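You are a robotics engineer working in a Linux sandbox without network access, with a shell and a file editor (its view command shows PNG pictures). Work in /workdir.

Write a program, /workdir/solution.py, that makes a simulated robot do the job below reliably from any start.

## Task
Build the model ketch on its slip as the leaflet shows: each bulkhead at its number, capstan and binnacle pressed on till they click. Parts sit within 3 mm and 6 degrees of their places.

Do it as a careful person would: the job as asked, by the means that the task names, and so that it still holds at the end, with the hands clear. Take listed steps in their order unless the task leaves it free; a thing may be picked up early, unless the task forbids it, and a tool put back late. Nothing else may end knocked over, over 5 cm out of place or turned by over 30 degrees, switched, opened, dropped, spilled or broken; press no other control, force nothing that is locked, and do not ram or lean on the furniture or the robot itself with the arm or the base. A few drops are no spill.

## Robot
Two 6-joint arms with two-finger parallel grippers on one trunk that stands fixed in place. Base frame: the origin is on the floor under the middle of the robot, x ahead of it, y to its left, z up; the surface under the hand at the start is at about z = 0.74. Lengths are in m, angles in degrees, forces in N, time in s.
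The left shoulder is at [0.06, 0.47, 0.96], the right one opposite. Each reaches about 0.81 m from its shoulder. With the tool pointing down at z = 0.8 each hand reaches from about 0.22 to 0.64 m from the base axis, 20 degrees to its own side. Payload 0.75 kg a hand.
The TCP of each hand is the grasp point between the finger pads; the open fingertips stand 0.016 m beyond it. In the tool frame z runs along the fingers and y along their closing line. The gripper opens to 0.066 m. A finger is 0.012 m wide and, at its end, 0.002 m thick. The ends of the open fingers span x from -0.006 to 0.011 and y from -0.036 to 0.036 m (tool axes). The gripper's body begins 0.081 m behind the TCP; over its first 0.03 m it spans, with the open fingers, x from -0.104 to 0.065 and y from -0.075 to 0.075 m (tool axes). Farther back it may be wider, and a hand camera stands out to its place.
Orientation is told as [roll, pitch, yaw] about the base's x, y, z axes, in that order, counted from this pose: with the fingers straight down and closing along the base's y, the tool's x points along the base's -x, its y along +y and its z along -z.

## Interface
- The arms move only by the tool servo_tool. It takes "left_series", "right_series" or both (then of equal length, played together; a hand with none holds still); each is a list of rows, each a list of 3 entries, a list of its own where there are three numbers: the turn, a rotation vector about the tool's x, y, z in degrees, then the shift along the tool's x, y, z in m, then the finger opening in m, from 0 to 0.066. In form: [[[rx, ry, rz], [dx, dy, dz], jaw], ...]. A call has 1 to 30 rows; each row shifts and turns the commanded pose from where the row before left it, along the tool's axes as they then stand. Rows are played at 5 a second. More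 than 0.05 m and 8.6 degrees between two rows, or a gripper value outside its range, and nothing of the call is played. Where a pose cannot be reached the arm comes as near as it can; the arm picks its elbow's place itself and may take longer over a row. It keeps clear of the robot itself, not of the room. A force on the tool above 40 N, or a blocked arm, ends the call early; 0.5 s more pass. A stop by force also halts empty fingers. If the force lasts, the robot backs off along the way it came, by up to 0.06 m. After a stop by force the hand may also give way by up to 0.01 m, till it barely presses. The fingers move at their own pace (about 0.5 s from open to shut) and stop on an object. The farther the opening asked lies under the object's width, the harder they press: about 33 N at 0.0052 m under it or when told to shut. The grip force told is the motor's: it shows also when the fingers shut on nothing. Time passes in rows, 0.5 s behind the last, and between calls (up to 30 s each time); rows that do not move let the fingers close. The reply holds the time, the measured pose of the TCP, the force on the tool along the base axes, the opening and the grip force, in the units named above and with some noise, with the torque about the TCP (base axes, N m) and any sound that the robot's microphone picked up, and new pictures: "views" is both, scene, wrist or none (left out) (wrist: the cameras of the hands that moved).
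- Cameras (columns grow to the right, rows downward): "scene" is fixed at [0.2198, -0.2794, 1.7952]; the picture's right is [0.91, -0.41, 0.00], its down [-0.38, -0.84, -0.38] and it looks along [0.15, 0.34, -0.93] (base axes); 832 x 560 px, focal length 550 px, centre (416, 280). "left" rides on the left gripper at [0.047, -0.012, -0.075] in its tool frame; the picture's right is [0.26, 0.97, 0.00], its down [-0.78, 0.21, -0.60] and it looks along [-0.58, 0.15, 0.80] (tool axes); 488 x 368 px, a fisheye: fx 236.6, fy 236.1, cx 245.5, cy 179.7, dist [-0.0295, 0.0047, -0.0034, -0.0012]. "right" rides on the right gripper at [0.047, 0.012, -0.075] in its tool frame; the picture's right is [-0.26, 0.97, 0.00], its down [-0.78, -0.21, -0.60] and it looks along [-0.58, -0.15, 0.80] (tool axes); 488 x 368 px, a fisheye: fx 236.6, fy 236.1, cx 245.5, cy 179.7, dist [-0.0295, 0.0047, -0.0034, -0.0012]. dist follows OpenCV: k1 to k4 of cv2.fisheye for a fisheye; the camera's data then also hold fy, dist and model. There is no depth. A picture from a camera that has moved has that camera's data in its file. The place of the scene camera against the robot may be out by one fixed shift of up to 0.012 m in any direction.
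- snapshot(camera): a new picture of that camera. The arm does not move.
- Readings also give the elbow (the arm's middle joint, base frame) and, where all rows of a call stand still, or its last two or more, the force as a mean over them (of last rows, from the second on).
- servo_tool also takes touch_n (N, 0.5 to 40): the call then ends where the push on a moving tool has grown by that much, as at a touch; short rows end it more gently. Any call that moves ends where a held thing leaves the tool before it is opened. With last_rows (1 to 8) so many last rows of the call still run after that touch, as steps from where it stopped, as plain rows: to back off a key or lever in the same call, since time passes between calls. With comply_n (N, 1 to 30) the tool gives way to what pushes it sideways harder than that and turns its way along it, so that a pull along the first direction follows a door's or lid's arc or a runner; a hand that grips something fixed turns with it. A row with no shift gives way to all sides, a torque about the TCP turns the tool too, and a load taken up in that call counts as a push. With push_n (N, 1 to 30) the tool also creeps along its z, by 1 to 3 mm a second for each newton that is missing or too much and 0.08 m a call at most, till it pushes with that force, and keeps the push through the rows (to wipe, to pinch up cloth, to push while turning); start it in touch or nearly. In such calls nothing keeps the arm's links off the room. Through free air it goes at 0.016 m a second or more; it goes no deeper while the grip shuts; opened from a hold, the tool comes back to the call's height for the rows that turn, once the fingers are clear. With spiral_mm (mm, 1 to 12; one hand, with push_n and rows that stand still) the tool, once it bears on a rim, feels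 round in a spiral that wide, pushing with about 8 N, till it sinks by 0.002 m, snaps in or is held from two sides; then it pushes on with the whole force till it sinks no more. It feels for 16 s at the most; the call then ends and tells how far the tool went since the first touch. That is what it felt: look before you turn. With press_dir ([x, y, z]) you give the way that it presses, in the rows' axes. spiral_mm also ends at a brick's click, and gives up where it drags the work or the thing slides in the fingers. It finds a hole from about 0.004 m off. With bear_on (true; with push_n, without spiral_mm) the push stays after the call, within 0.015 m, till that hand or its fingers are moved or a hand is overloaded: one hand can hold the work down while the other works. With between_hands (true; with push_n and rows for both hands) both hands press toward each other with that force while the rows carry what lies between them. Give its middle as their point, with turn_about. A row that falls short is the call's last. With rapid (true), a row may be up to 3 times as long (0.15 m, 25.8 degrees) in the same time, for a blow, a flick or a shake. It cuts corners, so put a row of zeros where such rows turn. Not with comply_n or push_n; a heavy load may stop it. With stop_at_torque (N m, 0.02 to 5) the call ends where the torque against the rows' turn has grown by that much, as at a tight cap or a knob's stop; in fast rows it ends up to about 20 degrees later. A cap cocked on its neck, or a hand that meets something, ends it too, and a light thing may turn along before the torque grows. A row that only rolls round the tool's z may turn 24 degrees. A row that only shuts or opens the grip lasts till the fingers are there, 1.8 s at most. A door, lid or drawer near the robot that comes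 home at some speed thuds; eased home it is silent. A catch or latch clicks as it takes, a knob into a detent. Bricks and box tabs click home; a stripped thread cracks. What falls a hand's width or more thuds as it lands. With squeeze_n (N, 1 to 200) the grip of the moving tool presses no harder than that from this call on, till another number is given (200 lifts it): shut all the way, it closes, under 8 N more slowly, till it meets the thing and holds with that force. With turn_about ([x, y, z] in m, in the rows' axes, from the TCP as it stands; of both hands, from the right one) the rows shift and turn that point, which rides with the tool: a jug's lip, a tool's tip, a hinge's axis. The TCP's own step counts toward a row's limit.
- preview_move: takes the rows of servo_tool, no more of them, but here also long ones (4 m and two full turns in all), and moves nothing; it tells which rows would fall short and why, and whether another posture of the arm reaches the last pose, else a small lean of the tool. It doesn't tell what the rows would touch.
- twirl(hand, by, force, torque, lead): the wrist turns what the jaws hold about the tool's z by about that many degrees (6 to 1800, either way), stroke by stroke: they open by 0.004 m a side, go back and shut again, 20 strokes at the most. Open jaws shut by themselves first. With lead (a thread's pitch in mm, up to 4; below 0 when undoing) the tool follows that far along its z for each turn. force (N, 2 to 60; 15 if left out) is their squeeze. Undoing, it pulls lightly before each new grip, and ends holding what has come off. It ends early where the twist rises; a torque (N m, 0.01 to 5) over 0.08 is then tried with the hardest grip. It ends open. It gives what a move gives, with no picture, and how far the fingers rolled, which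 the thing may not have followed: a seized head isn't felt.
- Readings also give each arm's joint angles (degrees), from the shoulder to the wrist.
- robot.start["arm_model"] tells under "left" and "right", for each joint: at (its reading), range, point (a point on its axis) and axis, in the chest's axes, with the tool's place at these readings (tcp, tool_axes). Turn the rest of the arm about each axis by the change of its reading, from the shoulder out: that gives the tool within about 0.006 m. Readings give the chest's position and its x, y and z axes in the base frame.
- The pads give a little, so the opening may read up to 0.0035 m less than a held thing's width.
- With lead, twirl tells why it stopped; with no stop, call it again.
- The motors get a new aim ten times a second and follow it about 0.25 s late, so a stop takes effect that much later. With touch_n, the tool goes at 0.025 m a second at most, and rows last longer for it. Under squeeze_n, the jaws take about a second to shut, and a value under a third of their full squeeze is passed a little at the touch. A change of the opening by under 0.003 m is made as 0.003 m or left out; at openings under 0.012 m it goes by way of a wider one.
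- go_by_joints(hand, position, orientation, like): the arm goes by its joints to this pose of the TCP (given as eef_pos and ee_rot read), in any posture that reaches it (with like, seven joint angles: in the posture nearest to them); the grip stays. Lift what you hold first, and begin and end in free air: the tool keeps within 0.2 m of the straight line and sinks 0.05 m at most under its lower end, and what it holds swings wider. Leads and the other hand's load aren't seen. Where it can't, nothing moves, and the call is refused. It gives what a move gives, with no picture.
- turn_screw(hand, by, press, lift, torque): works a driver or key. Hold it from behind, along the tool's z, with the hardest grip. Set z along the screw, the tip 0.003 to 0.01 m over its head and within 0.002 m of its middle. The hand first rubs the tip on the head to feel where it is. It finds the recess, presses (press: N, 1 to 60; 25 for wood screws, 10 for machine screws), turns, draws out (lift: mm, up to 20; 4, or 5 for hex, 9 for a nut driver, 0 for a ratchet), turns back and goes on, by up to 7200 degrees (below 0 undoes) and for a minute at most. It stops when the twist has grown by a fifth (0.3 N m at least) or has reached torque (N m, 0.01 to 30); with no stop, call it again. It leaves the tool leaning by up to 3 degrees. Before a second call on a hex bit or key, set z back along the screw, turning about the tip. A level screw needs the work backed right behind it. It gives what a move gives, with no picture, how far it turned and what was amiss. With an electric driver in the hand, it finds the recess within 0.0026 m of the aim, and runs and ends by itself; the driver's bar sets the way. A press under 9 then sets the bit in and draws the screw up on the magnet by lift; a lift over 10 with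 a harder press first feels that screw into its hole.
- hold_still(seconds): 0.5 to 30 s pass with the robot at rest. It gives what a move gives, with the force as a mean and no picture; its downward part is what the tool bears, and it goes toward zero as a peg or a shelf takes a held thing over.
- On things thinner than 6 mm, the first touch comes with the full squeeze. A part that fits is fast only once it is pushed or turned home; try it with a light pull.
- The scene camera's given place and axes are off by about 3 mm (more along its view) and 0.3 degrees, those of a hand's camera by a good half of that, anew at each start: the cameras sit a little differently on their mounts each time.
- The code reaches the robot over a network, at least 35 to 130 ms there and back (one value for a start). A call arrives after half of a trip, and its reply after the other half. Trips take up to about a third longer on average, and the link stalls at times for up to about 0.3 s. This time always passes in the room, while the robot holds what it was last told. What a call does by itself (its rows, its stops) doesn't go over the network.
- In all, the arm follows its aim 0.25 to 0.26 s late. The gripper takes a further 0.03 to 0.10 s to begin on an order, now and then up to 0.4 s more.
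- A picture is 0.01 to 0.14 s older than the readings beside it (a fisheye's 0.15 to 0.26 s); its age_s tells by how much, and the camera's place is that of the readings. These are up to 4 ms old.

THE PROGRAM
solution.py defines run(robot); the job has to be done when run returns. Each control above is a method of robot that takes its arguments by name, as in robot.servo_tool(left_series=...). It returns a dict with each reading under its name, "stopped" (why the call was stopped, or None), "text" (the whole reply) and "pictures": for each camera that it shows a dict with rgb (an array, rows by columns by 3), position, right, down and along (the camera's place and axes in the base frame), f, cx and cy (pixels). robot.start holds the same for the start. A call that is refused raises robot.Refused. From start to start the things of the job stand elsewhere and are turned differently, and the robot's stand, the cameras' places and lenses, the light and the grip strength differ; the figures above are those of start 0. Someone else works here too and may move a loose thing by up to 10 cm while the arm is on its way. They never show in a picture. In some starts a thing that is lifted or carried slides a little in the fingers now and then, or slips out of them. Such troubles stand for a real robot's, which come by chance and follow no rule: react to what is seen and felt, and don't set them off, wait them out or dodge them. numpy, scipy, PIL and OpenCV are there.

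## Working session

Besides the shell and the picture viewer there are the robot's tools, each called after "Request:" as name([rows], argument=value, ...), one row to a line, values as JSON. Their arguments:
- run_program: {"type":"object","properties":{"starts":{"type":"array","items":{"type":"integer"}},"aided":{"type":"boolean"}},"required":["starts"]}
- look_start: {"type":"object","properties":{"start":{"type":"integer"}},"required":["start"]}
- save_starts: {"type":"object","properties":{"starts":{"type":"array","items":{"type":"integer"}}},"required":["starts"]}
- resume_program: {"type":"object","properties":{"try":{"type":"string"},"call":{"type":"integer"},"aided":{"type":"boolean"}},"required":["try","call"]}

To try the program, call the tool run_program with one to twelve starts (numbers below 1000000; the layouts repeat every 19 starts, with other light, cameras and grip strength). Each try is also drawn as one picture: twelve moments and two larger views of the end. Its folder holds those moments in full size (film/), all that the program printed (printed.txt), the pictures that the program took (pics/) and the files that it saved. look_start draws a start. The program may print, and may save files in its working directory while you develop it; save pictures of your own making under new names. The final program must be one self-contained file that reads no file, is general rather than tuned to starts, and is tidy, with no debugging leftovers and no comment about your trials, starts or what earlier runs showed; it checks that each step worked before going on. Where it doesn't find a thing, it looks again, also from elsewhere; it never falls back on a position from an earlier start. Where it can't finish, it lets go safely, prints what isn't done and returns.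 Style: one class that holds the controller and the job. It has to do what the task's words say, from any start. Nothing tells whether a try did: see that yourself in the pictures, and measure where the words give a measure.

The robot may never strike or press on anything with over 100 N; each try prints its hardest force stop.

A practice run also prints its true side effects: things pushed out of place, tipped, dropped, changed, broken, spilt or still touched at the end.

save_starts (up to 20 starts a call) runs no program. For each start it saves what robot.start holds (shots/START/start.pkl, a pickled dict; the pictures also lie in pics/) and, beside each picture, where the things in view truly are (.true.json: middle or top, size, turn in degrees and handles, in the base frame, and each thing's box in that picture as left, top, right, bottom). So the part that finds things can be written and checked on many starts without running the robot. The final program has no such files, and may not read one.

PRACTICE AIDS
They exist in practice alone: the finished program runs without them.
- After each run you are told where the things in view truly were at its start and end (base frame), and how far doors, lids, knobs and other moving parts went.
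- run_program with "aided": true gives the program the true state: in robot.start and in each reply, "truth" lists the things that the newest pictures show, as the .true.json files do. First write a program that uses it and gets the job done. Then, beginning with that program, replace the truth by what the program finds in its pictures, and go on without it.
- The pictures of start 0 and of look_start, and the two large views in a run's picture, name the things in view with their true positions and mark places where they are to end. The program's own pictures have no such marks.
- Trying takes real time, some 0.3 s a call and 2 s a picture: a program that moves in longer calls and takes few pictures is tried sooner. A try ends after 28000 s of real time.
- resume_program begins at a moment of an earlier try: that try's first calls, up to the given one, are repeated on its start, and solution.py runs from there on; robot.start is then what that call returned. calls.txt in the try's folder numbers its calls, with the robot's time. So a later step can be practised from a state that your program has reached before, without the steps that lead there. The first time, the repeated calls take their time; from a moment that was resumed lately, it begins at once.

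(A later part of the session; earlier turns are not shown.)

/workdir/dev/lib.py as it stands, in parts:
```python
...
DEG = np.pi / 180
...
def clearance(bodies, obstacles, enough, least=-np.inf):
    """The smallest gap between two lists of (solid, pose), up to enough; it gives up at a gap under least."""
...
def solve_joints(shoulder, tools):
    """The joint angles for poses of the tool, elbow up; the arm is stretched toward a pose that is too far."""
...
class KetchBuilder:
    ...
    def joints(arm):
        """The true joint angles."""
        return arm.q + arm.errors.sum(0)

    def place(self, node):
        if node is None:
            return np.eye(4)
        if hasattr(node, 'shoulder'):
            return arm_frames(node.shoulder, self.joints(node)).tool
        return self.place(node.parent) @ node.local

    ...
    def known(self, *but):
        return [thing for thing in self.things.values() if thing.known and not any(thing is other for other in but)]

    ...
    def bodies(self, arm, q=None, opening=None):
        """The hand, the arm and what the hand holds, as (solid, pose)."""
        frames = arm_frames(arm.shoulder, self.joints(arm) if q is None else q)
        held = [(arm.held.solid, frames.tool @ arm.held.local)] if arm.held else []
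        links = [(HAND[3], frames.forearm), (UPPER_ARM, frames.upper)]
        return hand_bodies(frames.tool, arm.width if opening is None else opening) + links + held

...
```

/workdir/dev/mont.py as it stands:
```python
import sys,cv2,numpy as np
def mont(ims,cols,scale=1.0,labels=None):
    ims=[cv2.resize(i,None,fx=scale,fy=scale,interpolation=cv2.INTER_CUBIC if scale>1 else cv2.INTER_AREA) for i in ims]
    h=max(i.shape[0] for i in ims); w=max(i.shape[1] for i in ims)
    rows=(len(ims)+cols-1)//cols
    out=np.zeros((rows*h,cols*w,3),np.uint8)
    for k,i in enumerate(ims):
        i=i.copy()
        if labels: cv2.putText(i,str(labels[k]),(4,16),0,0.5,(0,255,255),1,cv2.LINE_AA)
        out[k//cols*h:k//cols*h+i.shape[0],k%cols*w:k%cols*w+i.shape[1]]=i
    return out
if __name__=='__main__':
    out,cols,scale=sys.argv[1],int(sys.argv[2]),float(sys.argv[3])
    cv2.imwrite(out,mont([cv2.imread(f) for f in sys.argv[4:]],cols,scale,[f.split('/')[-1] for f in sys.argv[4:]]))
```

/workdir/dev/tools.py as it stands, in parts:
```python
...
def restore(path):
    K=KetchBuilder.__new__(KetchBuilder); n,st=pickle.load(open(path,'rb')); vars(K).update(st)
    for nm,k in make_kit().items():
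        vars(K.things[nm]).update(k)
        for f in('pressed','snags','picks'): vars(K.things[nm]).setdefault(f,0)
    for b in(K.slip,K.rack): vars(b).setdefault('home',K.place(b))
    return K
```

View /workdir/runs/037_start228/film.png

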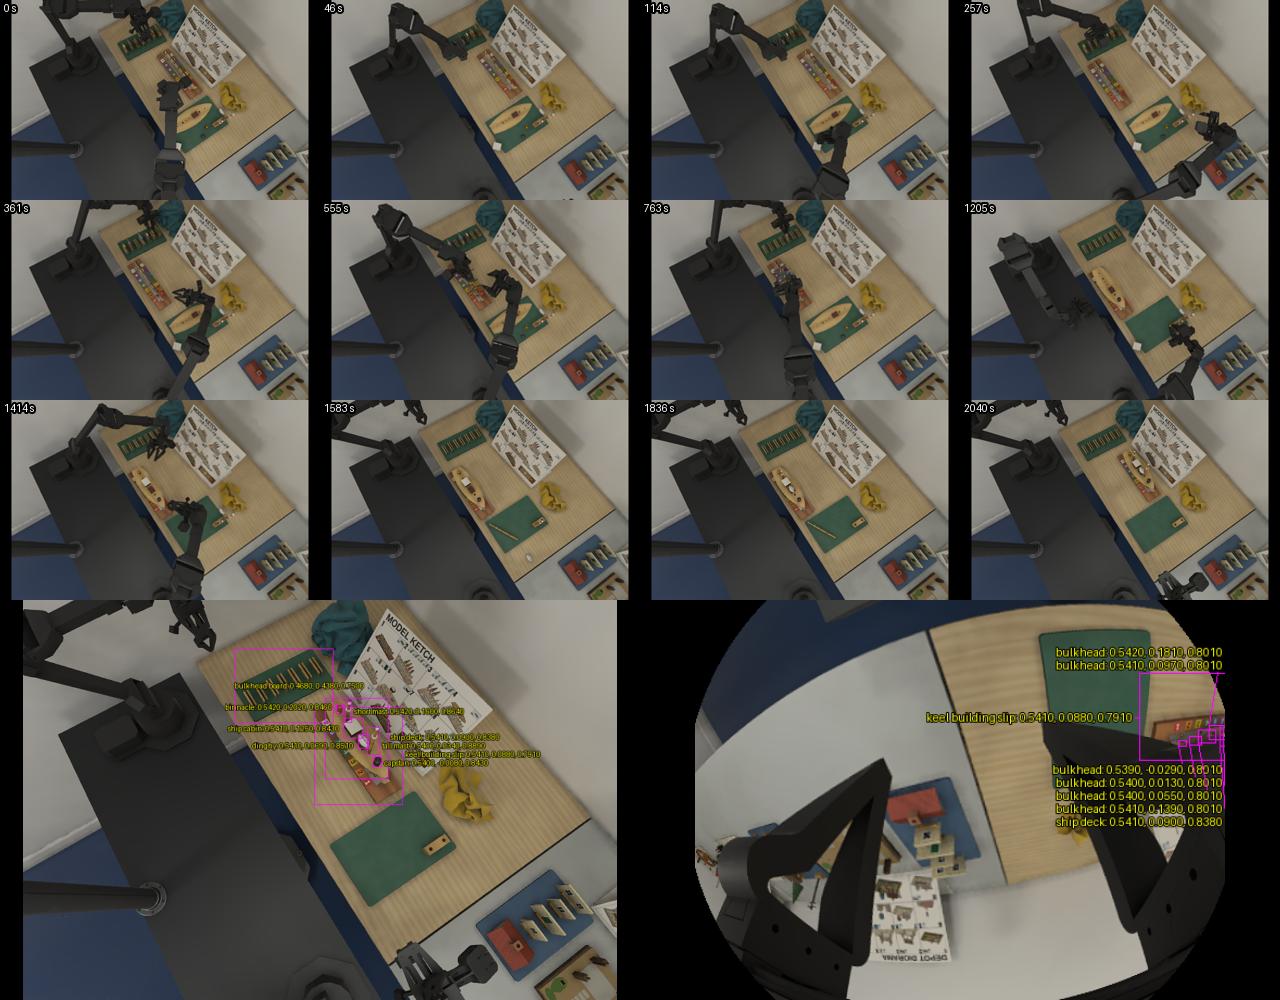

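```bash
cd /workdir && awk -F'[][]' '$2>=673 && $2<=698 || $2>=859 && $2<=895' runs/037_start228/steps.txt | grep -v "see .* ok" | cut -c1-200 | head -70; sed -n '205,225p' runs/037_start228/calls.txt | cut -c1-200
```

```text
[673] review 21 []
[673] == checkpoint review673
[673] == checkpoint dinghy
[673] plan_carry dinghy -> [None inf] 0.1s
[673] plan_pick dinghy -> [None inf] 3.4s
[673] plan_clearing dinghy -> [tall mast [right 11 49]] 0.3s
[673] take right tall mast 11 49
[673] travel right (0.589 -0.312 0.873 y68 t65)
[673] travel left arr
[674] == checkpoint stuck674
[674] TROUBLE RuntimeError('no free way for the right arm')
[674] recover
[674] plan_carry dinghy -> [None inf] 0.1s
[674] plan_pick dinghy -> [None inf] 3.2s
[674] plan_clearing dinghy -> [tall mast [right 0 51]] 0.2s
[674] take right tall mast 0 51
[674] travel right (0.589 -0.312 0.873 y-112 t65)
[680]       step [ 1.1 -1.  14.2] [-0.2 -0.2  0.1] lag 0.7 F [-7.2, -1.5, 4.3] w 23.5
[681]       step [0.6 0.4 9.7] [-0.1 -0.1  0.1] lag 0.3 F [-8.9, -0.7, 5.1] w 23.5
[682]       step [0.7 0.2 6.6] [-0.3 -0.2  0.1] lag 1.3 F [-6.5, -1.2, 4.1] w 23.5
[683]       step [0.  0.4 2.9] [-0.3 -0.3  0.2] lag 1.6 F [-5.2, -0.8, 4.7] w 23.5
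[684]       step [-1.   0.6 -2. ] [-0.3 -0.   0.2] lag 0.1 F [-8.4, -0.4, 4.7] w 23.5
[686] set_aside right
[686] plan_relay right tall mast (0.012 0.000 0.074 y0 t65) 0.01 arr -> [(0.405 -0.317 0.756 y-60 t90) 3.52] 3.8s
[686] put_down right tall mast (0.405 -0.317 0.756 y-60 t90)
[686] travel right (0.368 -0.253 0.808 y-60 t25)
[690]       step [ 1.  -0.6 11.3] [ 0.4 -0.1 -0.3] lag 3.6 F [-0.6, 0.9, 4.8] w 8.7
[691]       step [-0.1 -1.   7.4] [ 0.4 -0.1 -0.5] lag 2.7 F [0.5, 0.4, 5.2] w 8.7
[692]       step [-0.1 -0.7  4.8] [ 0.5 -0.2 -0.4] lag 3.2 F [0.3, 1.2, 4.1] w 8.7
[693]       step [-0.3 -0.8  1.6] [ 0.5 -0.1 -0.4] lag 3.0 F [0.1, -0.8, 5.6] w 8.7
[694]       step [-0.6 -1.4 -0.3] [ 0.4 -0.1 -0.6] lag 4.0 F [-5.6, -4.8, 10.2] w 8.7
[695]       step [-0.6 -1.5 -0.3] [ 0.3 -0.3 -0.6] lag 6.7 F [-8.9, -9.2, 15.2] w 8.7
[695] let_go right None
[696] withdraw right
[698] plan_carry dinghy -> [None inf] 0.1s
[698] plan_pick dinghy -> [[right 0 41 (0.000 0.000 0.000 y0 t0)] 1.58] 0.8s
[698] take right dinghy 0 41 (0.000 0.000 0.000 y0 t0)
[698] travel right (0.628 -0.260 0.818 y1 t9)
[859] found tall mast (0.402 -0.318 0.753 y-151 t88) [2.6 6.5 0.8] 4s
[859] plan_carry tall mast -> [[right 0 75] 2.86] 1.4s
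[859] take right tall mast 0 75
[859] travel right (0.341 -0.207 0.817 y-61 t36)
[864]       step [ 1.2  0.3 13.7] [ 0.3  0.  -0.3] lag 0.9 F [-4.2, -6.0, 4.9] w 23.2
[865]       step [ 0.8  0.6 10.2] [ 0.4 -0.1 -0.5] lag 1.4 F [-0.7, -4.2, 4.1] w 23.2
[866]       step [0.7 0.2 5.8] [ 0.2  0.  -0.4] lag 1.0 F [-3.0, -5.4, 4.8] w 23.2
[867]       step [0.4 0.3 1.7] [ 0.4 -0.1 -0.5] lag 1.0 F [-3.4, -5.4, 4.7] w 23.2
[868]       step [ 0.3  0.4 -0.5] [ 0.4 -0.1 -0.4] lag 0.8 F [-2.6, -5.4, 4.3] w 23.2
[870] REPLY servo_tool stopped in row 14 (right hand): the held thing left the tool; the commanded pose is now the measured one ['stopped in row 14 (right hand): the held thing left the tool; the comm
[870] TROUBLE RuntimeError('the right arm stopped short: stopped in row 14 (right hand): the held thing left the tool; the commanded pose is now the measured one')
[870] recover
[870] withdraw right
[872] overview
[872] travel right arr
[875] examine rec tall mast rec (0.398 -0.302 0.758 y-62 t90)
[875] look arr [tall mast] []
[875] travel right arr
[878] look arr [tall mast] [arr]
[878] travel right arr
[881] found tall mast (0.399 -0.302 0.753 y-151 t88) [2.  6.7 0.9] 4s
[881] plan_carry tall mast -> [[right 0 79] 2.94] 1.5s
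[881] take right tall mast 0 79
[881] travel right (0.340 -0.193 0.819 y-61 t23)
[886]       step [-0.4  1.  13.7] [ 0.6 -0.1 -0.2] lag 2.7 F [1.6, 3.4, 3.7] w 23.2
[887]       step [-0.5  0.7  9.3] [ 0.5 -0.1 -0.2] lag 2.3 F [1.7, 2.2, 3.7] w 23.2
[888]       step [-0.5  0.4  6.2] [ 0.5 -0.1 -0.2] lag 3.2 F [0.4, 3.0, 4.6] w 23.2
[889]       step [-0.2  0.2  1.9] [ 0.4 -0.1 -0.1] lag 2.9 F [0.7, 1.8, 3.7] w 23.2
[890]       step [-0.3 -0.  -0.6] [ 0.4 -0.1 -0.2] lag 2.6 F [0.9, 3.0, 3.9] w 23.2
[892] plan_fit right tall mast -> (0.000 0.000 0.000 y-67 t0) 0.0s
[892] fit right tall mast (0.000 0.000 0.000 y-67 t0)
[892] travel right (0.314 0.031 0.991 y-154 t65)
205 500.8 s snapshot
206 509.4 s servo_tool
207 516.2 s servo_tool
208 520.7 s servo_tool
209 522.2 s servo_tool
210 522.5 s snapshot
211 526.1 s servo_tool
212 527.1 s servo_tool
213 528.2 s servo_tool
214 529.4 s servo_tool
215 530.3 s servo_tool
216 531.7 s servo_tool
217 535.3 s servo_tool
218 542.3 s servo_tool
219 544.3 s servo_tool
220 548.5 s servo_tool
221 548.8 s snapshot
222 549.1 s snapshot
223 554.0 s servo_tool
224 555.0 s servo_tool
225 556.0 s servo_tool
```

```bash
cd /workdir/dev && cat > c68.py <<'E'
from tools import *
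K=restore('../runs/037_start228/cp_stuck674.pkl'); name,goal=K.stuck; arm=K.arms[name]
q=solve_joints(arm.shoulder,goal); print(goal,q/DEG,K.joints(arm)/DEG,arm.jaw,arm.width)
for t in K.known():
    for k,b in enumerate(K.bodies(arm,q,min(arm.jaw,arm.width))):
        g=clearance([b],[(t.solid,K.place(t))],.025)
        if g<.025: print(t.name,k,round(g,4))
for t in K.known():
    for k,b in enumerate(K.bodies(arm)):
        g=clearance([b],[(t.solid,K.place(t))],.025)
        if g<.025: print('start',t.name,k,round(g,4))
E
python3 c68.py
```

```text
[[ 0.157  0.928  0.338  0.589]
 [ 0.391 -0.373  0.841 -0.312]
 [ 0.907  0.    -0.422  0.873]
 [ 0.     0.     0.     1.   ]] [-1.282 39.135 92.024 82.795 58.787 55.461] [ 36.12   26.615  91.461  43.298  65.543 149.663] 0.0236 0.0658
short mast 0 0.011
tall mast 0 0.0067
tall mast 1 0.0067
```

```bash
cd /workdir && sed -n '1,75p;86,193p;238,400p' src/geo.py
```

```text
from contextlib import suppress
from functools import lru_cache, partial
from itertools import product
from types import SimpleNamespace as Record

import cv2
import numpy as np
from scipy.optimize import linear_sum_assignment
from scipy.spatial import ConvexHull
from scipy.spatial.transform import Rotation

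MM = 1e-3
DEG = np.pi / 180
X, Y, Z = np.eye(3)


# ---------------------------------------------------------------- poses

def unit(v):
    v = np.asarray(v, float)
    return v / np.maximum(np.linalg.norm(v, axis=-1, keepdims=True), 1e-12)


def turn(vector):
    """Rotation matrix of a rotation vector."""
    return cv2.Rodrigues(np.asarray(vector, float).reshape(3, 1))[0]


def turn_of(matrix):
    """Rotation vector of a rotation matrix or pose."""
    return Rotation.from_matrix(matrix[:3, :3]).as_rotvec()


def pose(place=(0, 0, 0), axes=None):
    out = np.eye(4)
    out[:3, 3] = place
    if axes is not None:
        out[:3, :3] = axes
    return out


def flat_pose(x, y, z, yaw):
    return pose((x, y, z), turn(Z * yaw))


def inverse(T):
    return pose(-T[:3, :3].T @ T[:3, 3], T[:3, :3].T)


def apply(T, points):
    return np.asarray(points) @ T[:3, :3].T + T[:3, 3]


def shifted(T, shift):
    return pose(T[:3, 3] + shift, T[:3, :3])


def nudged(T, step):
    """The pose shifted by step[:3] and turned about its own origin by step[3:], in the outer axes."""
    return pose(T[:3, 3] + step[:3], turn(step[3:]) @ T[:3, :3])


def difference(A, B):
    """The step that nudges pose B to pose A."""
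    return np.r_[A[:3, 3] - B[:3, 3], turn_of(A[:3, :3] @ B[:3, :3].T)]


def yaw_of(T):
    return np.arctan2(T[1, 0], T[0, 0])


def wrap(angle):
    return (angle + np.pi) % (2 * np.pi) - np.pi


    return found, best


# ---------------------------------------------------------------- shapes
# A shape is a list of edges (two ends, the normals of the two faces, sharp or not) to be matched with pictures,
# and a list of convex blocks that hide what lies behind them. Sizes are given in mm.

def block(points):
    points = np.asarray(points, float) * MM
    planes = ConvexHull(points).equations
    planes = planes[np.unique(planes.round(5), axis=0, return_index=True)[1]]
    centre = (points.min(0) + points.max(0)) / 2
    return Record(corners=points, normals=planes[:, :3], offsets=planes[:, 3], centre=centre,
                  radius=np.linalg.norm(points - centre, axis=1).max())


def piece(a, b, n1, n2, sharp, blocks=()):
    count = len(a)
    wide = [np.broadcast_to(np.asarray(v, float), (count, 3)) for v in (a, b, n1, n2)]
    return Record(a=wide[0] * MM, b=wide[1] * MM, n1=wide[2], n2=wide[3],
                  sharp=np.broadcast_to(sharp, count), blocks=list(blocks))


def join(*pieces):
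    arrays = {key: np.concatenate([getattr(p, key) for p in pieces]) for key in ('a', 'b', 'n1', 'n2', 'sharp')}
    return Record(**arrays, blocks=[b for p in pieces for b in p.blocks])


def prism(outline, low, high, axes=(X, Y, Z), parts=None):
    """An outline in the plane of the first two axes, drawn out along the third; parts are convex outlines that fill it."""
    outline = np.asarray(outline, float)
    ahead = np.roll(outline, -1, 0) - outline
    sense = np.sign(np.sum(outline[:, 0] * ahead[:, 1] - outline[:, 1] * ahead[:, 0]))
    u, v, w = axes
    side = unit(sense * (np.outer(ahead[:, 1], u) - np.outer(ahead[:, 0], v)))
    ring = np.outer(outline[:, 0], u) + np.outer(outline[:, 1], v)
    foot, top, before = ring + low * w, ring + high * w, np.roll(side, 1, 0)
    blocks = [block([x * u + y * v + z * w for x, y in part for z in (low, high)]) for part in parts or [outline]]
    return join(piece(foot, np.roll(foot, -1, 0), side, -w, True, blocks),
                piece(top, np.roll(top, -1, 0), side, w, True),
                piece(foot, top, side, before, np.sum(side * before, 1) < 0.5))


def rectangle(x0, x1, y0, y1):
    return [(x0, y0), (x1, y0), (x1, y1), (x0, y1)]


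def box(x0, x1, y0, y1, z0, z1):
    return prism(rectangle(x0, x1, y0, y1), z0, z1)


def circle(x, y, radius, count=16):
    angle = np.arange(count) * 2 * np.pi / count
    return np.c_[x + radius * np.cos(angle), y + radius * np.sin(angle)]


def mark(outline, level, axes=(X, Y, Z)):
    """An outline on a face whose normal is the third axis."""
    outline = np.asarray(outline, float)
    ring = np.outer(outline[:, 0], axes[0]) + np.outer(outline[:, 1], axes[1]) + level * axes[2]
    return piece(ring, np.roll(ring, -1, 0), axes[2], axes[2], True)


def loft(rings, convex=False):
    """A closed body through rings of equally many points, each running counter-clockwise, from the bottom up."""
    rings = np.asarray(rings, float)
    ahead = np.roll(rings, -1, 1)
    faces = unit(np.cross(ahead[1:] - rings[:-1], rings[1:] - ahead[:-1]))
    cap = np.broadcast_to(Z, (1,) + faces.shape[1:])
    below, above, before = np.r_[-cap, faces], np.r_[faces, cap], np.roll(faces, 1, 1)
    bands = [rings] if convex else [rings[i:i + 2] for i in range(len(rings) - 1)]
    blocks = [block(band.reshape(-1, 3)) for band in bands if np.ptp(band[..., 2]) > 0.01]
    rows = [v.reshape(-1, 3) for v in (rings, ahead, below, above, rings[:-1], rings[1:], faces, before)]
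    return join(piece(*rows[:4], np.sum(rows[2] * rows[3], 1) < 0.5, blocks),
                piece(*rows[4:], np.sum(rows[6] * rows[7], 1) < 0.5))


def lathe(profile, x=0.0, y=0.0, count=24, convex=False):
    """A turned body from (radius, height) pairs."""
    return loft([np.c_[circle(x, y, r, count), np.full(count, z)] for r, z in profile], convex)


def screen(points):
    """A convex block that only hides things."""
    none = np.zeros((0, 3))
    return piece(none, none, none, none, False, [block(points)])


def hidden(shape, eye, points, slack=0.7 * MM):
    """Which points the shape hides from the eye, all in the shape's frame."""
    rays = points - eye
    length = np.linalg.norm(rays, axis=1)
    rays = rays / length[:, None]
    out = np.zeros(len(points), bool)
    for b in shape.blocks:
        to_centre = b.centre - eye
        along = rays @ to_centre
        near = np.flatnonzero(~out & (to_centre @ to_centre - along ** 2 < b.radius ** 2) & (along - b.radius < length))
        if len(near):
            slope = rays[near] @ b.normals.T
            with np.errstate(divide='ignore', invalid='ignore'):
                reach = -(b.normals @ eye + b.offsets + 0.08 * MM) / slope
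            enter = np.where(slope < 0, reach, 0).max(1)
            leave = np.where(slope >= 0, reach, np.inf).min(1)
            out[near] = (enter < leave) & (enter < length[near] - slack)
    return out



# ---------------------------------------------------------------- pictures

def make_view(picture):
    """A picture with its camera, ready for measuring."""
    axes = Rotation.from_matrix(np.column_stack([picture[k] for k in ('right', 'down', 'along')])).as_matrix()
    rgb = np.ascontiguousarray(picture['rgb'])
    fisheye = picture.get('model') == 'fisheye'
    return Record(rgb=rgb, smooth=cv2.GaussianBlur(rgb.astype(np.float32), (0, 0), 0.6), fisheye=fisheye,
                  focal=np.array([picture['f'], picture.get('fy', picture['f'])], float),
                  centre=np.array([picture['cx'], picture['cy']], float) - 0.5,
                  dist=np.asarray(picture['dist'], float) if fisheye else None,
                  told=pose(picture['position'], axes), pose=pose(picture['position'], axes), screens=[], maps={})


def bend(view, angle):
    k, a2 = view.dist, angle * angle
    return angle * (1 + a2 * (k[0] + a2 * (k[1] + a2 * (k[2] + a2 * k[3]))))


def project(view, points):
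    points = (points - view.pose[:3, 3]) @ view.pose[:3, :3]
    if not view.fisheye:
        return points[..., :2] / np.maximum(points[..., 2:], 1e-3) * view.focal + view.centre
    radius = np.maximum(np.linalg.norm(points[..., :2], axis=-1, keepdims=True), 1e-9)
    angle = np.minimum(np.arctan2(radius, points[..., 2:]), 1.4)
    return points[..., :2] / radius * bend(view, angle) * view.focal + view.centre


def pixel_rays(view, pixels):
    """The lines of sight of pixels."""
    flat = (pixels - view.centre) / view.focal
    radius = np.maximum(np.linalg.norm(flat, axis=-1, keepdims=True), 1e-9)
    angle = np.arctan(radius)
    for _ in range(6 * view.fisheye):
        angle = np.minimum(angle * radius / bend(view, angle), 1.4)
    return np.concatenate([flat / radius * np.sin(angle), np.cos(angle)], -1) @ view.pose[:3, :3].T


def in_picture(view, pixels, margin=4):
    height, width = view.rgb.shape[:2]
    inside = (pixels >= margin).all(-1) & (pixels[..., 0] < width - margin) & (pixels[..., 1] < height - margin)
    if view.fisheye:
        inside &= np.linalg.norm(pixels - view.centre, axis=-1) < 0.485 * width - margin
    return inside


def sample(image, pixels):
    """The image's values at pixels, of any array shape."""
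    flat = np.asarray(pixels, np.float32).reshape(-1, 2)
    count = len(flat)
    grid = np.pad(flat, ((0, 1024 - count % 1024), (0, 0))).reshape(-1, 1024, 2)
    values = cv2.remap(image, grid, None, cv2.INTER_LINEAR, borderMode=cv2.BORDER_REPLICATE)
    return values.reshape((-1,) + image.shape[2:])[:count].reshape(np.shape(pixels)[:-1] + image.shape[2:])


def in_sight(view, points, others=()):
    """Which points neither the hands nor the others hide."""
    free = np.ones(len(points), bool)
    for other, place in list(others) + view.screens:
        back = inverse(place)
        free[free] = ~hidden(other, apply(back, view.pose[:3, 3]), apply(back, points[free]))
    return free


def edge_points(view, shape, T, others=(), spacing=4.0, apart=2.2):
    """Points on the edges of a shape that the camera sees past the others, which are given as (shape, pose)."""
    eye = apply(inverse(T), view.pose[:3, 3])
    sight = unit(eye - (shape.a + shape.b) / 2)
    f1, f2 = np.sum(shape.n1 * sight, 1), np.sum(shape.n2 * sight, 1)
    edges = np.flatnonzero(np.where(shape.sharp, np.maximum(f1, f2) > 0.03, f1 * f2 < 0))
    a, b = shape.a[edges], shape.b[edges]
    ra, rb = unit(a - eye), unit(b - eye)
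    size = np.arccos(np.clip(np.sum(ra * rb, 1), -1, 1)) * view.focal[0] / spacing
    count = np.diff(np.r_[0, np.round(np.cumsum(size))]).astype(int)
    which = np.repeat(np.arange(len(edges)), count)
    share = (np.arange(len(which)) - np.repeat(np.cumsum(count) - count, count) + 0.5) / count[which]
    da, db = np.linalg.norm(a - eye, axis=1)[which], np.linalg.norm(b - eye, axis=1)[which]
    share = share * da / (share * da + (1 - share) * db)
    points = a[which] + share[:, None] * (b - a)[which]
    ahead = unit(b - a)[which]
    seen = apply(T, points)
    pixels = project(view, seen)
    keep = np.flatnonzero(in_picture(view, pixels))
    keep = keep[~hidden(shape, eye, points[keep])]
    tangent = unit(project(view, apply(T, points[keep] + 0.1 * MM * ahead[keep])) - pixels[keep])
    normal = np.c_[-tangent[:, 1], tangent[:, 0]]
    free = in_sight(view, seen[keep], others)
    keep, tangent, normal = keep[free], tangent[free], normal[free]
    gap = pixels[keep][None] - pixels[keep][:, None]
    across, along = np.abs(np.einsum('ijk,ik->ij', gap, normal)), np.abs(np.einsum('ijk,ik->ij', gap, tangent))
    crowded = ((across < apart) & (across > 0.3 + 0.25 * along) & (along < 0.6 * spacing)).any(1)
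    keep, normal = keep[~crowded], normal[~crowded]
    return Record(points=points[keep], pixels=pixels[keep], normal=normal, edge=edges[which[keep]], share=share[keep])


def edge_profiles(view, pixels, normal, reach):
    """How fast the colour changes across an edge, in steps of half a pixel to either side of it."""
    offsets = np.arange(-reach - 1, reach + 1.01, 0.5)
    tangent = np.c_[normal[:, 1], -normal[:, 0]]
    line = pixels[:, None] + offsets[None, :, None] * normal[:, None]
    colour = sum(sample(view.smooth, line + side * tangent[:, None]) for side in (-1.0, 0.0, 1.0)) / 3
    return offsets[1:-1], np.linalg.norm(colour[:, 2:] - colour[:, :-2], axis=-1)


def find_edges(view, pixels, normal, reach):
    """The offset to the likeliest edge along each normal, and a weight for it (0 where there is none)."""
    offsets, slope = edge_profiles(view, pixels, normal, reach)
    mid, left, right = slope[:, 1:-1], slope[:, :-2], slope[:, 2:]
    offsets = offsets[1:-1]
    peak = (mid >= left) & (mid > right) & (mid > 4)
    merit = peak * mid / (mid + 15) * np.exp(-0.5 * (offsets / (0.6 * reach)) ** 2)
    rows, best = np.arange(len(pixels)), merit.argmax(1)
    m, l, r = mid[rows, best], left[rows, best], right[rows, best]
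    offset = offsets[best] + 0.25 * (l - r) / np.minimum(l + r - 2 * m, -1e-6)
    found = peak[rows, best]
    return np.where(found, offset, 0), found * m * m / (m * m + 150)
```

```bash
cd /workdir && cat src/fit.py && sed -n '1,188p' src/seek.py
```

```text
# ---------------------------------------------------------------- fitting shapes to pictures

def edge_rows(view, T, points, normal):
    """How far edge points move along their normals (pixels) as the pose is nudged."""
    seen = apply(T, points)
    moves = project(view, seen[:, None] + 1e-5 * np.eye(3)) - project(view, seen)[:, None]
    gradient = np.sum(moves * normal[:, None], 2) / 1e-5
    return np.c_[gradient, np.cross(seen - T[:3, 3], gradient)]


def fit_shape(views, shape, T, spread, others=(), reaches=(5, 3, 2), prior=None, spacing=4.0):
    """Pull a shape's pose onto the pictures' edges; share tells how many of its edge points found one.

    spread (6 x k) holds the steps by which the prior pose may be off, as columns of one standard deviation."""
    prior = T if prior is None else prior
    amount = np.linalg.lstsq(spread, difference(T, prior), rcond=None)[0]
    T = nudged(prior, spread @ amount)
    for reach in reaches:
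        found = [edge_points(view, shape, T, others, spacing, min(2.2, 0.55 * spacing)) for view in views]
        if sum(len(edges.points) for edges in found) < 8:
            return Record(pose=T, share=0.0, count=0, merit=0.0, cov=spread @ spread.T)
        for view, edges in zip(views, found):
            offset, edges.strength = find_edges(view, edges.pixels, edges.normal, reach)
            edges.goal = edges.pixels + offset[:, None] * edges.normal
        strength = np.concatenate([edges.strength for edges in found])
        for scale in np.array([0.5, 0.3, 0.2, 0.2]) * reach:
            miss = np.concatenate([np.sum((edges.goal - project(view, apply(T, edges.points))) * edges.normal, 1)
                                   for view, edges in zip(views, found)])
            rows = np.concatenate([edge_rows(view, T, edges.points, edges.normal) for view, edges in zip(views, found)]) @ spread
            weight = strength / (1 + (miss / scale) ** 2) ** 2 * spacing / 4
            information = rows.T @ (rows * weight[:, None]) + np.eye(len(amount))
            amount = amount + np.linalg.solve(information, rows.T @ (weight * miss) - amount)
            T = nudged(prior, spread @ amount)
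    agree = (strength > 0.2) * np.exp(-0.5 * (miss / 0.7) ** 2)
    return Record(pose=T, share=agree.mean(), count=len(miss), merit=agree.sum() / (len(miss) + 10),
                  cov=spread @ np.linalg.inv(information) @ spread.T)


def edge_maps(view, width):
    """For eight directions, how strong an edge lies near each pixel."""
    if width in view.maps:
        return view.maps[width]
    gx, gy = (cv2.Sobel(view.smooth, cv2.CV_32F, *d) / 8 for d in ((1, 0), (0, 1)))
    xx, xy, yy = (gx * gx).sum(2), (gx * gy).sum(2), (gy * gy).sum(2)
    size = np.sqrt(xx + yy)
    twice = np.arctan2(2 * xy, xx - yy)
    maps = []
    for k in range(8):
        strong = (size / (size + 12) * np.maximum(np.cos(twice - k * np.pi / 4), 0) ** 2).astype(np.float32)
        maps.append(cv2.GaussianBlur(strong, (0, 0), width) - cv2.GaussianBlur(strong, (0, 0), 4 * width))
    return view.maps.setdefault(width, np.array(maps))


def edge_scores(view, maps, seen, normal):
    """Mean edge strength for each candidate; seen is candidates x points x 3."""
    pixels = project(view, seen)
    column, row = np.moveaxis(np.round(pixels).astype(int), -1, 0)
    direction = np.round(np.arctan2(normal[:, 1], normal[:, 0]) * 8 / np.pi).astype(int) % 8
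    values = maps[direction, np.clip(row, 0, maps.shape[1] - 1), np.clip(column, 0, maps.shape[2] - 1)]
    return (values * in_picture(view, pixels)).mean(1)


def seek_shape(view, shape, T, spread, others=(), tries=4, spacing=4.0, draws=3000):
    """Fit a shape whose pose may be off by many pixels."""
    edges = edge_points(view, shape, T, others, spacing)
    starts = [T]
    if len(edges.points) >= 8:
        pick = np.linspace(0, len(edges.points) - 1, min(len(edges.points), 160)).astype(int)
        arms, normal = edges.points[pick] @ T[:3, :3].T, edges.normal[pick]
        rows = edge_rows(view, T, edges.points[pick], normal) @ spread
        metric = rows.T @ rows / len(rows)
        random = np.random.default_rng(0)
        amounts = random.normal(size=(draws, spread.shape[1])) * 1.3
        for width in (3.0, 2.0, 1.3):
            steps = amounts @ spread.T
            seen = np.einsum('kij,nj->kni', Rotation.from_rotvec(steps[:, 3:]).as_matrix(), arms)
            score = edge_scores(view, edge_maps(view, width), seen + T[:3, 3] + steps[:, None, :3], normal)
            ranked = amounts[np.argsort(-score * np.exp(-0.02 * np.sum(amounts ** 2, 1)))]
            best = []
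            while len(ranked) and len(best) < (tries if width < 1.5 else 12):
                best.append(ranked[0])
                gap = ranked - ranked[0]
                ranked = ranked[np.sum(gap @ metric * gap, 1) > 2 * width ** 2]
            near = np.linalg.cholesky(np.linalg.inv(metric / (0.45 * width) ** 2 + 2 * np.eye(len(metric))))
            amounts = np.repeat(best, draws // 24, 0)
            amounts = np.r_[best, amounts + random.normal(size=amounts.shape) @ near.T]
        starts += [nudged(T, spread @ amount) for amount in best]
    fits = [fit_shape([view], shape, start, spread, others, (4, 2.5), T, 1.5 * spacing) for start in starts]
    finalists = {0, int(np.argmax([fit.merit for fit in fits]))}
    return max((fit_shape([view], shape, fits[k].pose, spread, others, (3, 2, 2), T, spacing) for k in finalists),
               key=lambda fit: fit.merit)


def swing(T, pivot, shift, angle):
    """The spread of a pose that may shift and may turn about a pivot; the columns are steps for nudged()."""
    arm = T[:3, 3] - pivot
    columns = [np.r_[s * axis, 0, 0, 0] for s, axis in zip(np.broadcast_to(shift, 3), (X, Y, Z)) if s]
    columns += [np.r_[np.cross(axis, arm), axis] * a for a, axis in zip(np.broadcast_to(angle, 3), (X, Y, Z)) if a]
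    return np.array(columns).T


def match_shape(view, shape, T, spread, others=()):
    """Fit a shape, with as wide a search as the spread of its pose calls for."""
    arms = (shape.a[::max(1, len(shape.a) // 40)]) @ T[:3, :3].T
    pixels = project(view, arms + T[:3, 3])
    inside = in_picture(view, pixels, -30)
    if not inside.any():
        return Record(pose=T, share=0.0, count=0, merit=0.0, cov=spread @ spread.T)
    moved = [project(view, arms + T[:3, 3] + step[:3] + np.cross(step[3:], arms)) - pixels for step in spread.T]
    doubt = np.sqrt(np.square(moved).sum((0, 2)))[inside].mean()
    spacing = np.clip(np.ptp(pixels[inside], axis=0).max() / 30, 2.0, 4.0)
    if doubt > 1.6:
        return seek_shape(view, shape, T, spread, others, spacing=spacing, draws=3000 if doubt > 5 else 720)
    return fit_shape([view], shape, T, spread, others, (4, 2.5, 2), spacing=spacing)


# ---------------------------------------------------------------- finding things by their colours
# A colour is given against the bench's wood, in logarithms, by its ranges of red less green, blue less green and brightness.

PALETTE = {'bench': ((-0.05, 0.05), (-0.07, 0.07), (-0.7, 0.3)),
           'wood': ((0.0, 0.14), (-0.28, -0.06), (-1.0, 0.2)), 'mat': ((-0.5, -0.3), (0.0, 0.13), (-1.0, -0.2)),
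           'brown': ((0.16, 0.26), (-0.15, -0.02), (-0.7, 0.0)), 'mahogany': ((0.18, 0.4), (-0.28, 0.1), (-1.7, -0.55)),
           'iron': ((-0.18, 0.0), (0.1, 0.3), (-1.8, -0.55)), 'brass': ((-0.25, 0.3), (-1.2, -0.42), (-1.5, 0.3)),
           'spar': ((0.12, 0.27), (-0.38, -0.19), (-0.9, 0.1)), 'white': ((-0.14, -0.05), (0.14, 0.25), (-0.25, 0.7)),
           'red': ((0.5, 0.95), (0.0, 0.2), (-1.1, 0.0)), 'orange': ((0.27, 0.42), (-0.62, -0.33), (-1.2, 0.0)),
           'yellow': ((-0.04, 0.1), (-1.15, -0.5), (-1.2, 0.1)), 'green': ((-0.85, -0.45), (-0.4, -0.18), (-1.1, -0.2)),
           'blue': ((-0.85, -0.4), (0.42, 0.65), (-1.0, 0.1)), 'purple': ((0.05, 0.25), (0.5, 0.9), (-1.0, 0.0))}


def alike(first, second):
    """Whether two colours of the palette overlap."""
    return all(a[0] < b[1] and b[0] < a[1] for a, b in zip(PALETTE[first], PALETTE[second]))


def grid_points(*axes):
    return np.stack(np.meshgrid(*axes, indexing='ij'), -1).reshape(-1, len(axes))


def balance(view):
    """Express a picture's colours against the wood in it, and note where it shows nothing but the hands."""
    pixels = project(view, grid_points(np.arange(0.25, 0.65, 0.01), np.arange(-0.6, 0.6, 0.01), [TABLE]))
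    shades = np.log(sample(view.smooth, pixels[in_picture(view, pixels)]) + 10)
    red, green, blue = shades.T
    wood = shades[(0 < red - green) & (red - green < 0.3) & (0.08 < green - blue) & (green - blue < 0.6) & (green > 4)]
    tones = np.log(view.smooth + 10) - (np.median(wood, 0) if len(wood) > 20 else np.log([170, 148, 115]))
    view.tones = np.dstack([tones[..., 0] - tones[..., 1], tones[..., 2] - tones[..., 1], tones.mean(2)]).astype(np.float32)
    height, width = view.rgb.shape[:2]
    pixels = grid_points(np.arange(1.5, height, 4), np.arange(1.5, width, 4))[:, ::-1]
    far = view.pose[:3, 3] + pixel_rays(view, pixels) * (0.2 if view.fisheye else 1.1)
    free = (in_picture(view, pixels, 2) & in_sight(view, far)).reshape(height // 4, width // 4)
    view.free = cv2.resize(free.astype(np.float32), (width, height))


def colour_map(view, colour):
    """How much each pixel looks like a colour of the palette."""
    if colour not in view.maps:
        if not hasattr(view, 'tones'):
            balance(view)
        miss = (view.tones - np.clip(view.tones, *np.float32(PALETTE[colour]).T)) / np.float32((0.05, 0.05, 0.15))
        view.maps[colour] = np.exp(-np.sum(miss ** 2, 2) / 2) * view.free + 0.25 * (1 - view.free)
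    return view.maps[colour]


def spots(views, key, points, taken, count):
    """Those of the points where the pictures best show a spot of the key's colour and size; taken are coats of
    other things, as arrays of corners."""
    score = 0
    for view in views:
        shown = colour_map(view, key.colour) * view.free
        for corners in taken:
            outline = cv2.convexHull(np.clip(project(view, corners), -1e4, 1e4).astype(np.int32))
            cv2.polylines(cv2.fillConvexPoly(shown, outline, 0), [outline], True, 0, 5)
        width = 0.3 * key.size * view.focal[0] / np.linalg.norm(points.mean(0) - view.pose[:3, 3])
        shown = cv2.GaussianBlur(shown, (0, 0), width) - key.outlined * (key.size < 0.1) * cv2.GaussianBlur(shown, (0, 0), 2.5 * width)
        pixels = project(view, points)
        score = score + np.sqrt(np.maximum(sample(shown, pixels), 0) * in_picture(view, pixels))
    found = []
    while len(found) < count and score.max() > 0.1:
        found.append(points[score.argmax()])
        score = score * (np.linalg.norm(points - found[-1], axis=1) > min(0.6 * key.size, 0.03))
    return found


def coat_scores(views, coats, poses):
    """How well the pictures' colours agree with a thing at each of the poses; at most 1."""
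    if len(poses) > 1000:
        return np.concatenate([coat_scores(views, coats, some) for some in np.array_split(poses, len(poses) // 1000 + 1)])
    axes, origins = poses[:, :3, :3], poses[:, None, :3, 3]
    angles = np.arange(12) * np.pi / 6
    total = weights = 1e-6
    for view, coat in ((view, coat) for view in views for coat in coats):
        def shown(points):
            return sample(colour_map(view, coat.colour), project(view, points @ axes.transpose(0, 2, 1) + origins))

        sight = unit((view.pose[:3, 3] - origins) @ axes - coat.centre)
        slant = np.maximum(np.sum(coat.normals * sight, 2), 0)
        facing = np.minimum(3 * slant, 1)
        score = np.sum(facing * shown(coat.points), 1) / (facing.sum(1) + 1e-6)
        if coat.outlined:
            first = unit(np.cross(sight, (0.5, 0.6, 0.7)))
            ways = np.cos(angles)[:, None] * first + np.sin(angles)[:, None] * np.cross(sight, first)
            margin = 1.5 * MM + 0.04 * coat.size + 0.8 * np.linalg.norm(origins - view.pose[:3, 3], axis=2, keepdims=True) / view.focal[0]
            ring = coat.corners[np.argmax(ways @ coat.corners.T, 2)] + margin * ways
            score = score - shown(np.concatenate([ring, (ring + np.roll(ring, 1, 1)) / 2], 1)).mean(1)
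        weight = np.sqrt(slant.mean(1) * coat.area) * (2 if coat.key else 1)
        total, weights = total + weight * score, weights + weight
    return total / weights


def scatter(thing, poses, spread, random):
    """The poses, each shifted and turned about the thing's middle by a random step of the spread."""
    steps, out = random.normal(size=(len(poses), spread.shape[1])) @ spread.T, poses.copy()
    out[:, :3, :3] = Rotation.from_rotvec(steps[:, 3:]).as_matrix() @ poses[:, :3, :3]
    out[:, :3, 3] += steps[:, :3] + (poses - out)[:, :3, :3] @ thing.solid.centre
    return out


def climb(views, thing, poses, spread, keep):
    """Take the poses whose colours agree best and improve them by random steps; gives them best first, with their scores."""
    random = np.random.default_rng(0)
    poses = poses[np.argsort(-coat_scores(views, thing.coats, poses))[:keep]]
    for scale in (1, 1, 0.6, 0.6, 0.35, 0.2):
        trials = scatter(thing, np.repeat(poses, 24, 0), scale * spread, random)
        trials[::24] = poses
        scores = coat_scores(views, thing.coats, trials).reshape(-1, 24)
        poses, scores = trials[scores.argmax(1) + 24 * np.arange(len(scores))], scores.max(1)
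    return poses[np.argsort(-scores)], np.sort(scores)[::-1]


def distinct(thing, poses, shift, angle):
    """The indices of the poses that are not like an earlier one."""
    kept = []
    for k, T in enumerate(poses):
        alike = (np.trace((T @ thing.turns)[:, :3, :3] @ poses[j, :3, :3].T, axis1=1, axis2=2).max() > 1 + 2 * np.cos(angle)
                 and np.linalg.norm(apply(T, thing.solid.centre) - apply(poses[j], thing.solid.centre)) < shift for j in kept)
        if not any(alike):
            kept.append(k)
    return kept


def poses_at(point, key, tips, count):
    """Poses that put a key at the point, with the thing tipped in the given ways and turned in so many; a long key
    takes more turns."""
    count *= 1 + len(key.anchors) // 3
    yaws = np.array([turn(Z * 2 * np.pi * k / count) for k in range(count)])
    poses = np.tile(np.eye(4), (len(key.anchors), len(tips), count, 1, 1))
    poses[..., :3, :3] = yaws @ np.array(tips)[:, None]
    poses[..., :3, 3] = point - np.einsum('a...ij,aj->a...i', poses[..., :3, :3], key.anchors)
    return poses.reshape(-1, 4, 4)


def play_of(shift, angle):
    """A spread of shifts along the base's axes and turns about them."""
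    return swing(np.eye(4), np.zeros(3), shift, angle)


def recognise(views, thing, poses, spread, others):
    """Fit a thing's edges from each of the poses; gives the fit whose edges and colours agree best."""
    def ranked(starts, reaches, spacing):
        fits = []
        for T in starts:
            about = spread.copy()
            about[:3] += np.cross(spread[3:].T, -T[:3, :3] @ thing.solid.centre).T
            fits.append(fit_shape(views, thing.shape, T, about, others, reaches, spacing=spacing))
        for fit, score in zip(fits, coat_scores(views, thing.coats, np.array([fit.pose for fit in fits]))):
            fit.score = score
        return sorted(fits, key=lambda fit: -fit.merit - 0.3 * fit.score)

    poses = np.array([fit.pose for fit in ranked(poses, (8, 5), 4.0)])
    poses = poses[distinct(thing, poses, 3 * MM, 10 * DEG)[:5]]
    if thing.twin is not None:
        poses = np.r_[poses, poses[:2] @ thing.twin]
    best = ranked(poses, (5, 3, 2, 2), 2.5)[0]
    if best.share > 0.75 or best.score < 0.25:
        return best
    poses = scatter(thing, np.array([best.pose] * 8), 0.6 * spread, np.random.default_rng(0))
    return ranked([best.pose, *poses], (6, 4, 3, 2, 2), 2.5)[0]


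def any_attitude(views, thing, key, point, others):
    """Fit a thing whose key is at the point, however it is turned."""
    if len(thing.turns) > 2:
        tips = [turn(X * angle * DEG) for angle in range(0, 181, 30 if len(key.anchors) == 1 else 10)]
    else:
        downs = [down for down in grid_points(*[(-1, 0, 1)] * 3) if 0 < np.abs(down).sum() < 3]
        tips = [Rotation.align_vectors([-Z], [down])[0].as_matrix() for down in downs]
    poses, _ = climb(views, thing, poses_at(point, key, tips, 16), play_of(2 * MM, 0), 300)
    poses = poses[distinct(thing, poses, 1, 20 * DEG)[:48]]
    if thing.solid.radius > 0.036:
        poses, _ = climb(views, thing, poses, play_of(2 * MM, 8 * DEG), 24)
    return recognise(views, thing, poses, play_of(3 * MM, 15 * DEG), others)


def any_slide(views, thing, tool, grip, others):
    """Fit a held thing that may have slid and swung between the fingers."""
    steps = grid_points(*[np.arange(-9, 10, 3) * MM] * 2, np.arange(-48, 49, 6) * DEG)
    poses = np.array([tool @ PADS @ pose((x, 0, z), turn(Y * angle)) @ inverse(PADS) @ grip for x, z, angle in steps])
    scores = coat_scores(views, thing.coats, poses) - np.sum((steps * (20, 20, 0.3)) ** 2, 1)
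    poses = poses[np.argsort(-scores)[:200]]
    poses = poses[distinct(thing, poses, 4 * MM, 8 * DEG)[:24]]
    return recognise(views, thing, np.r_[poses, [tool @ grip]], play_of(2 * MM, 5 * DEG), others)
```

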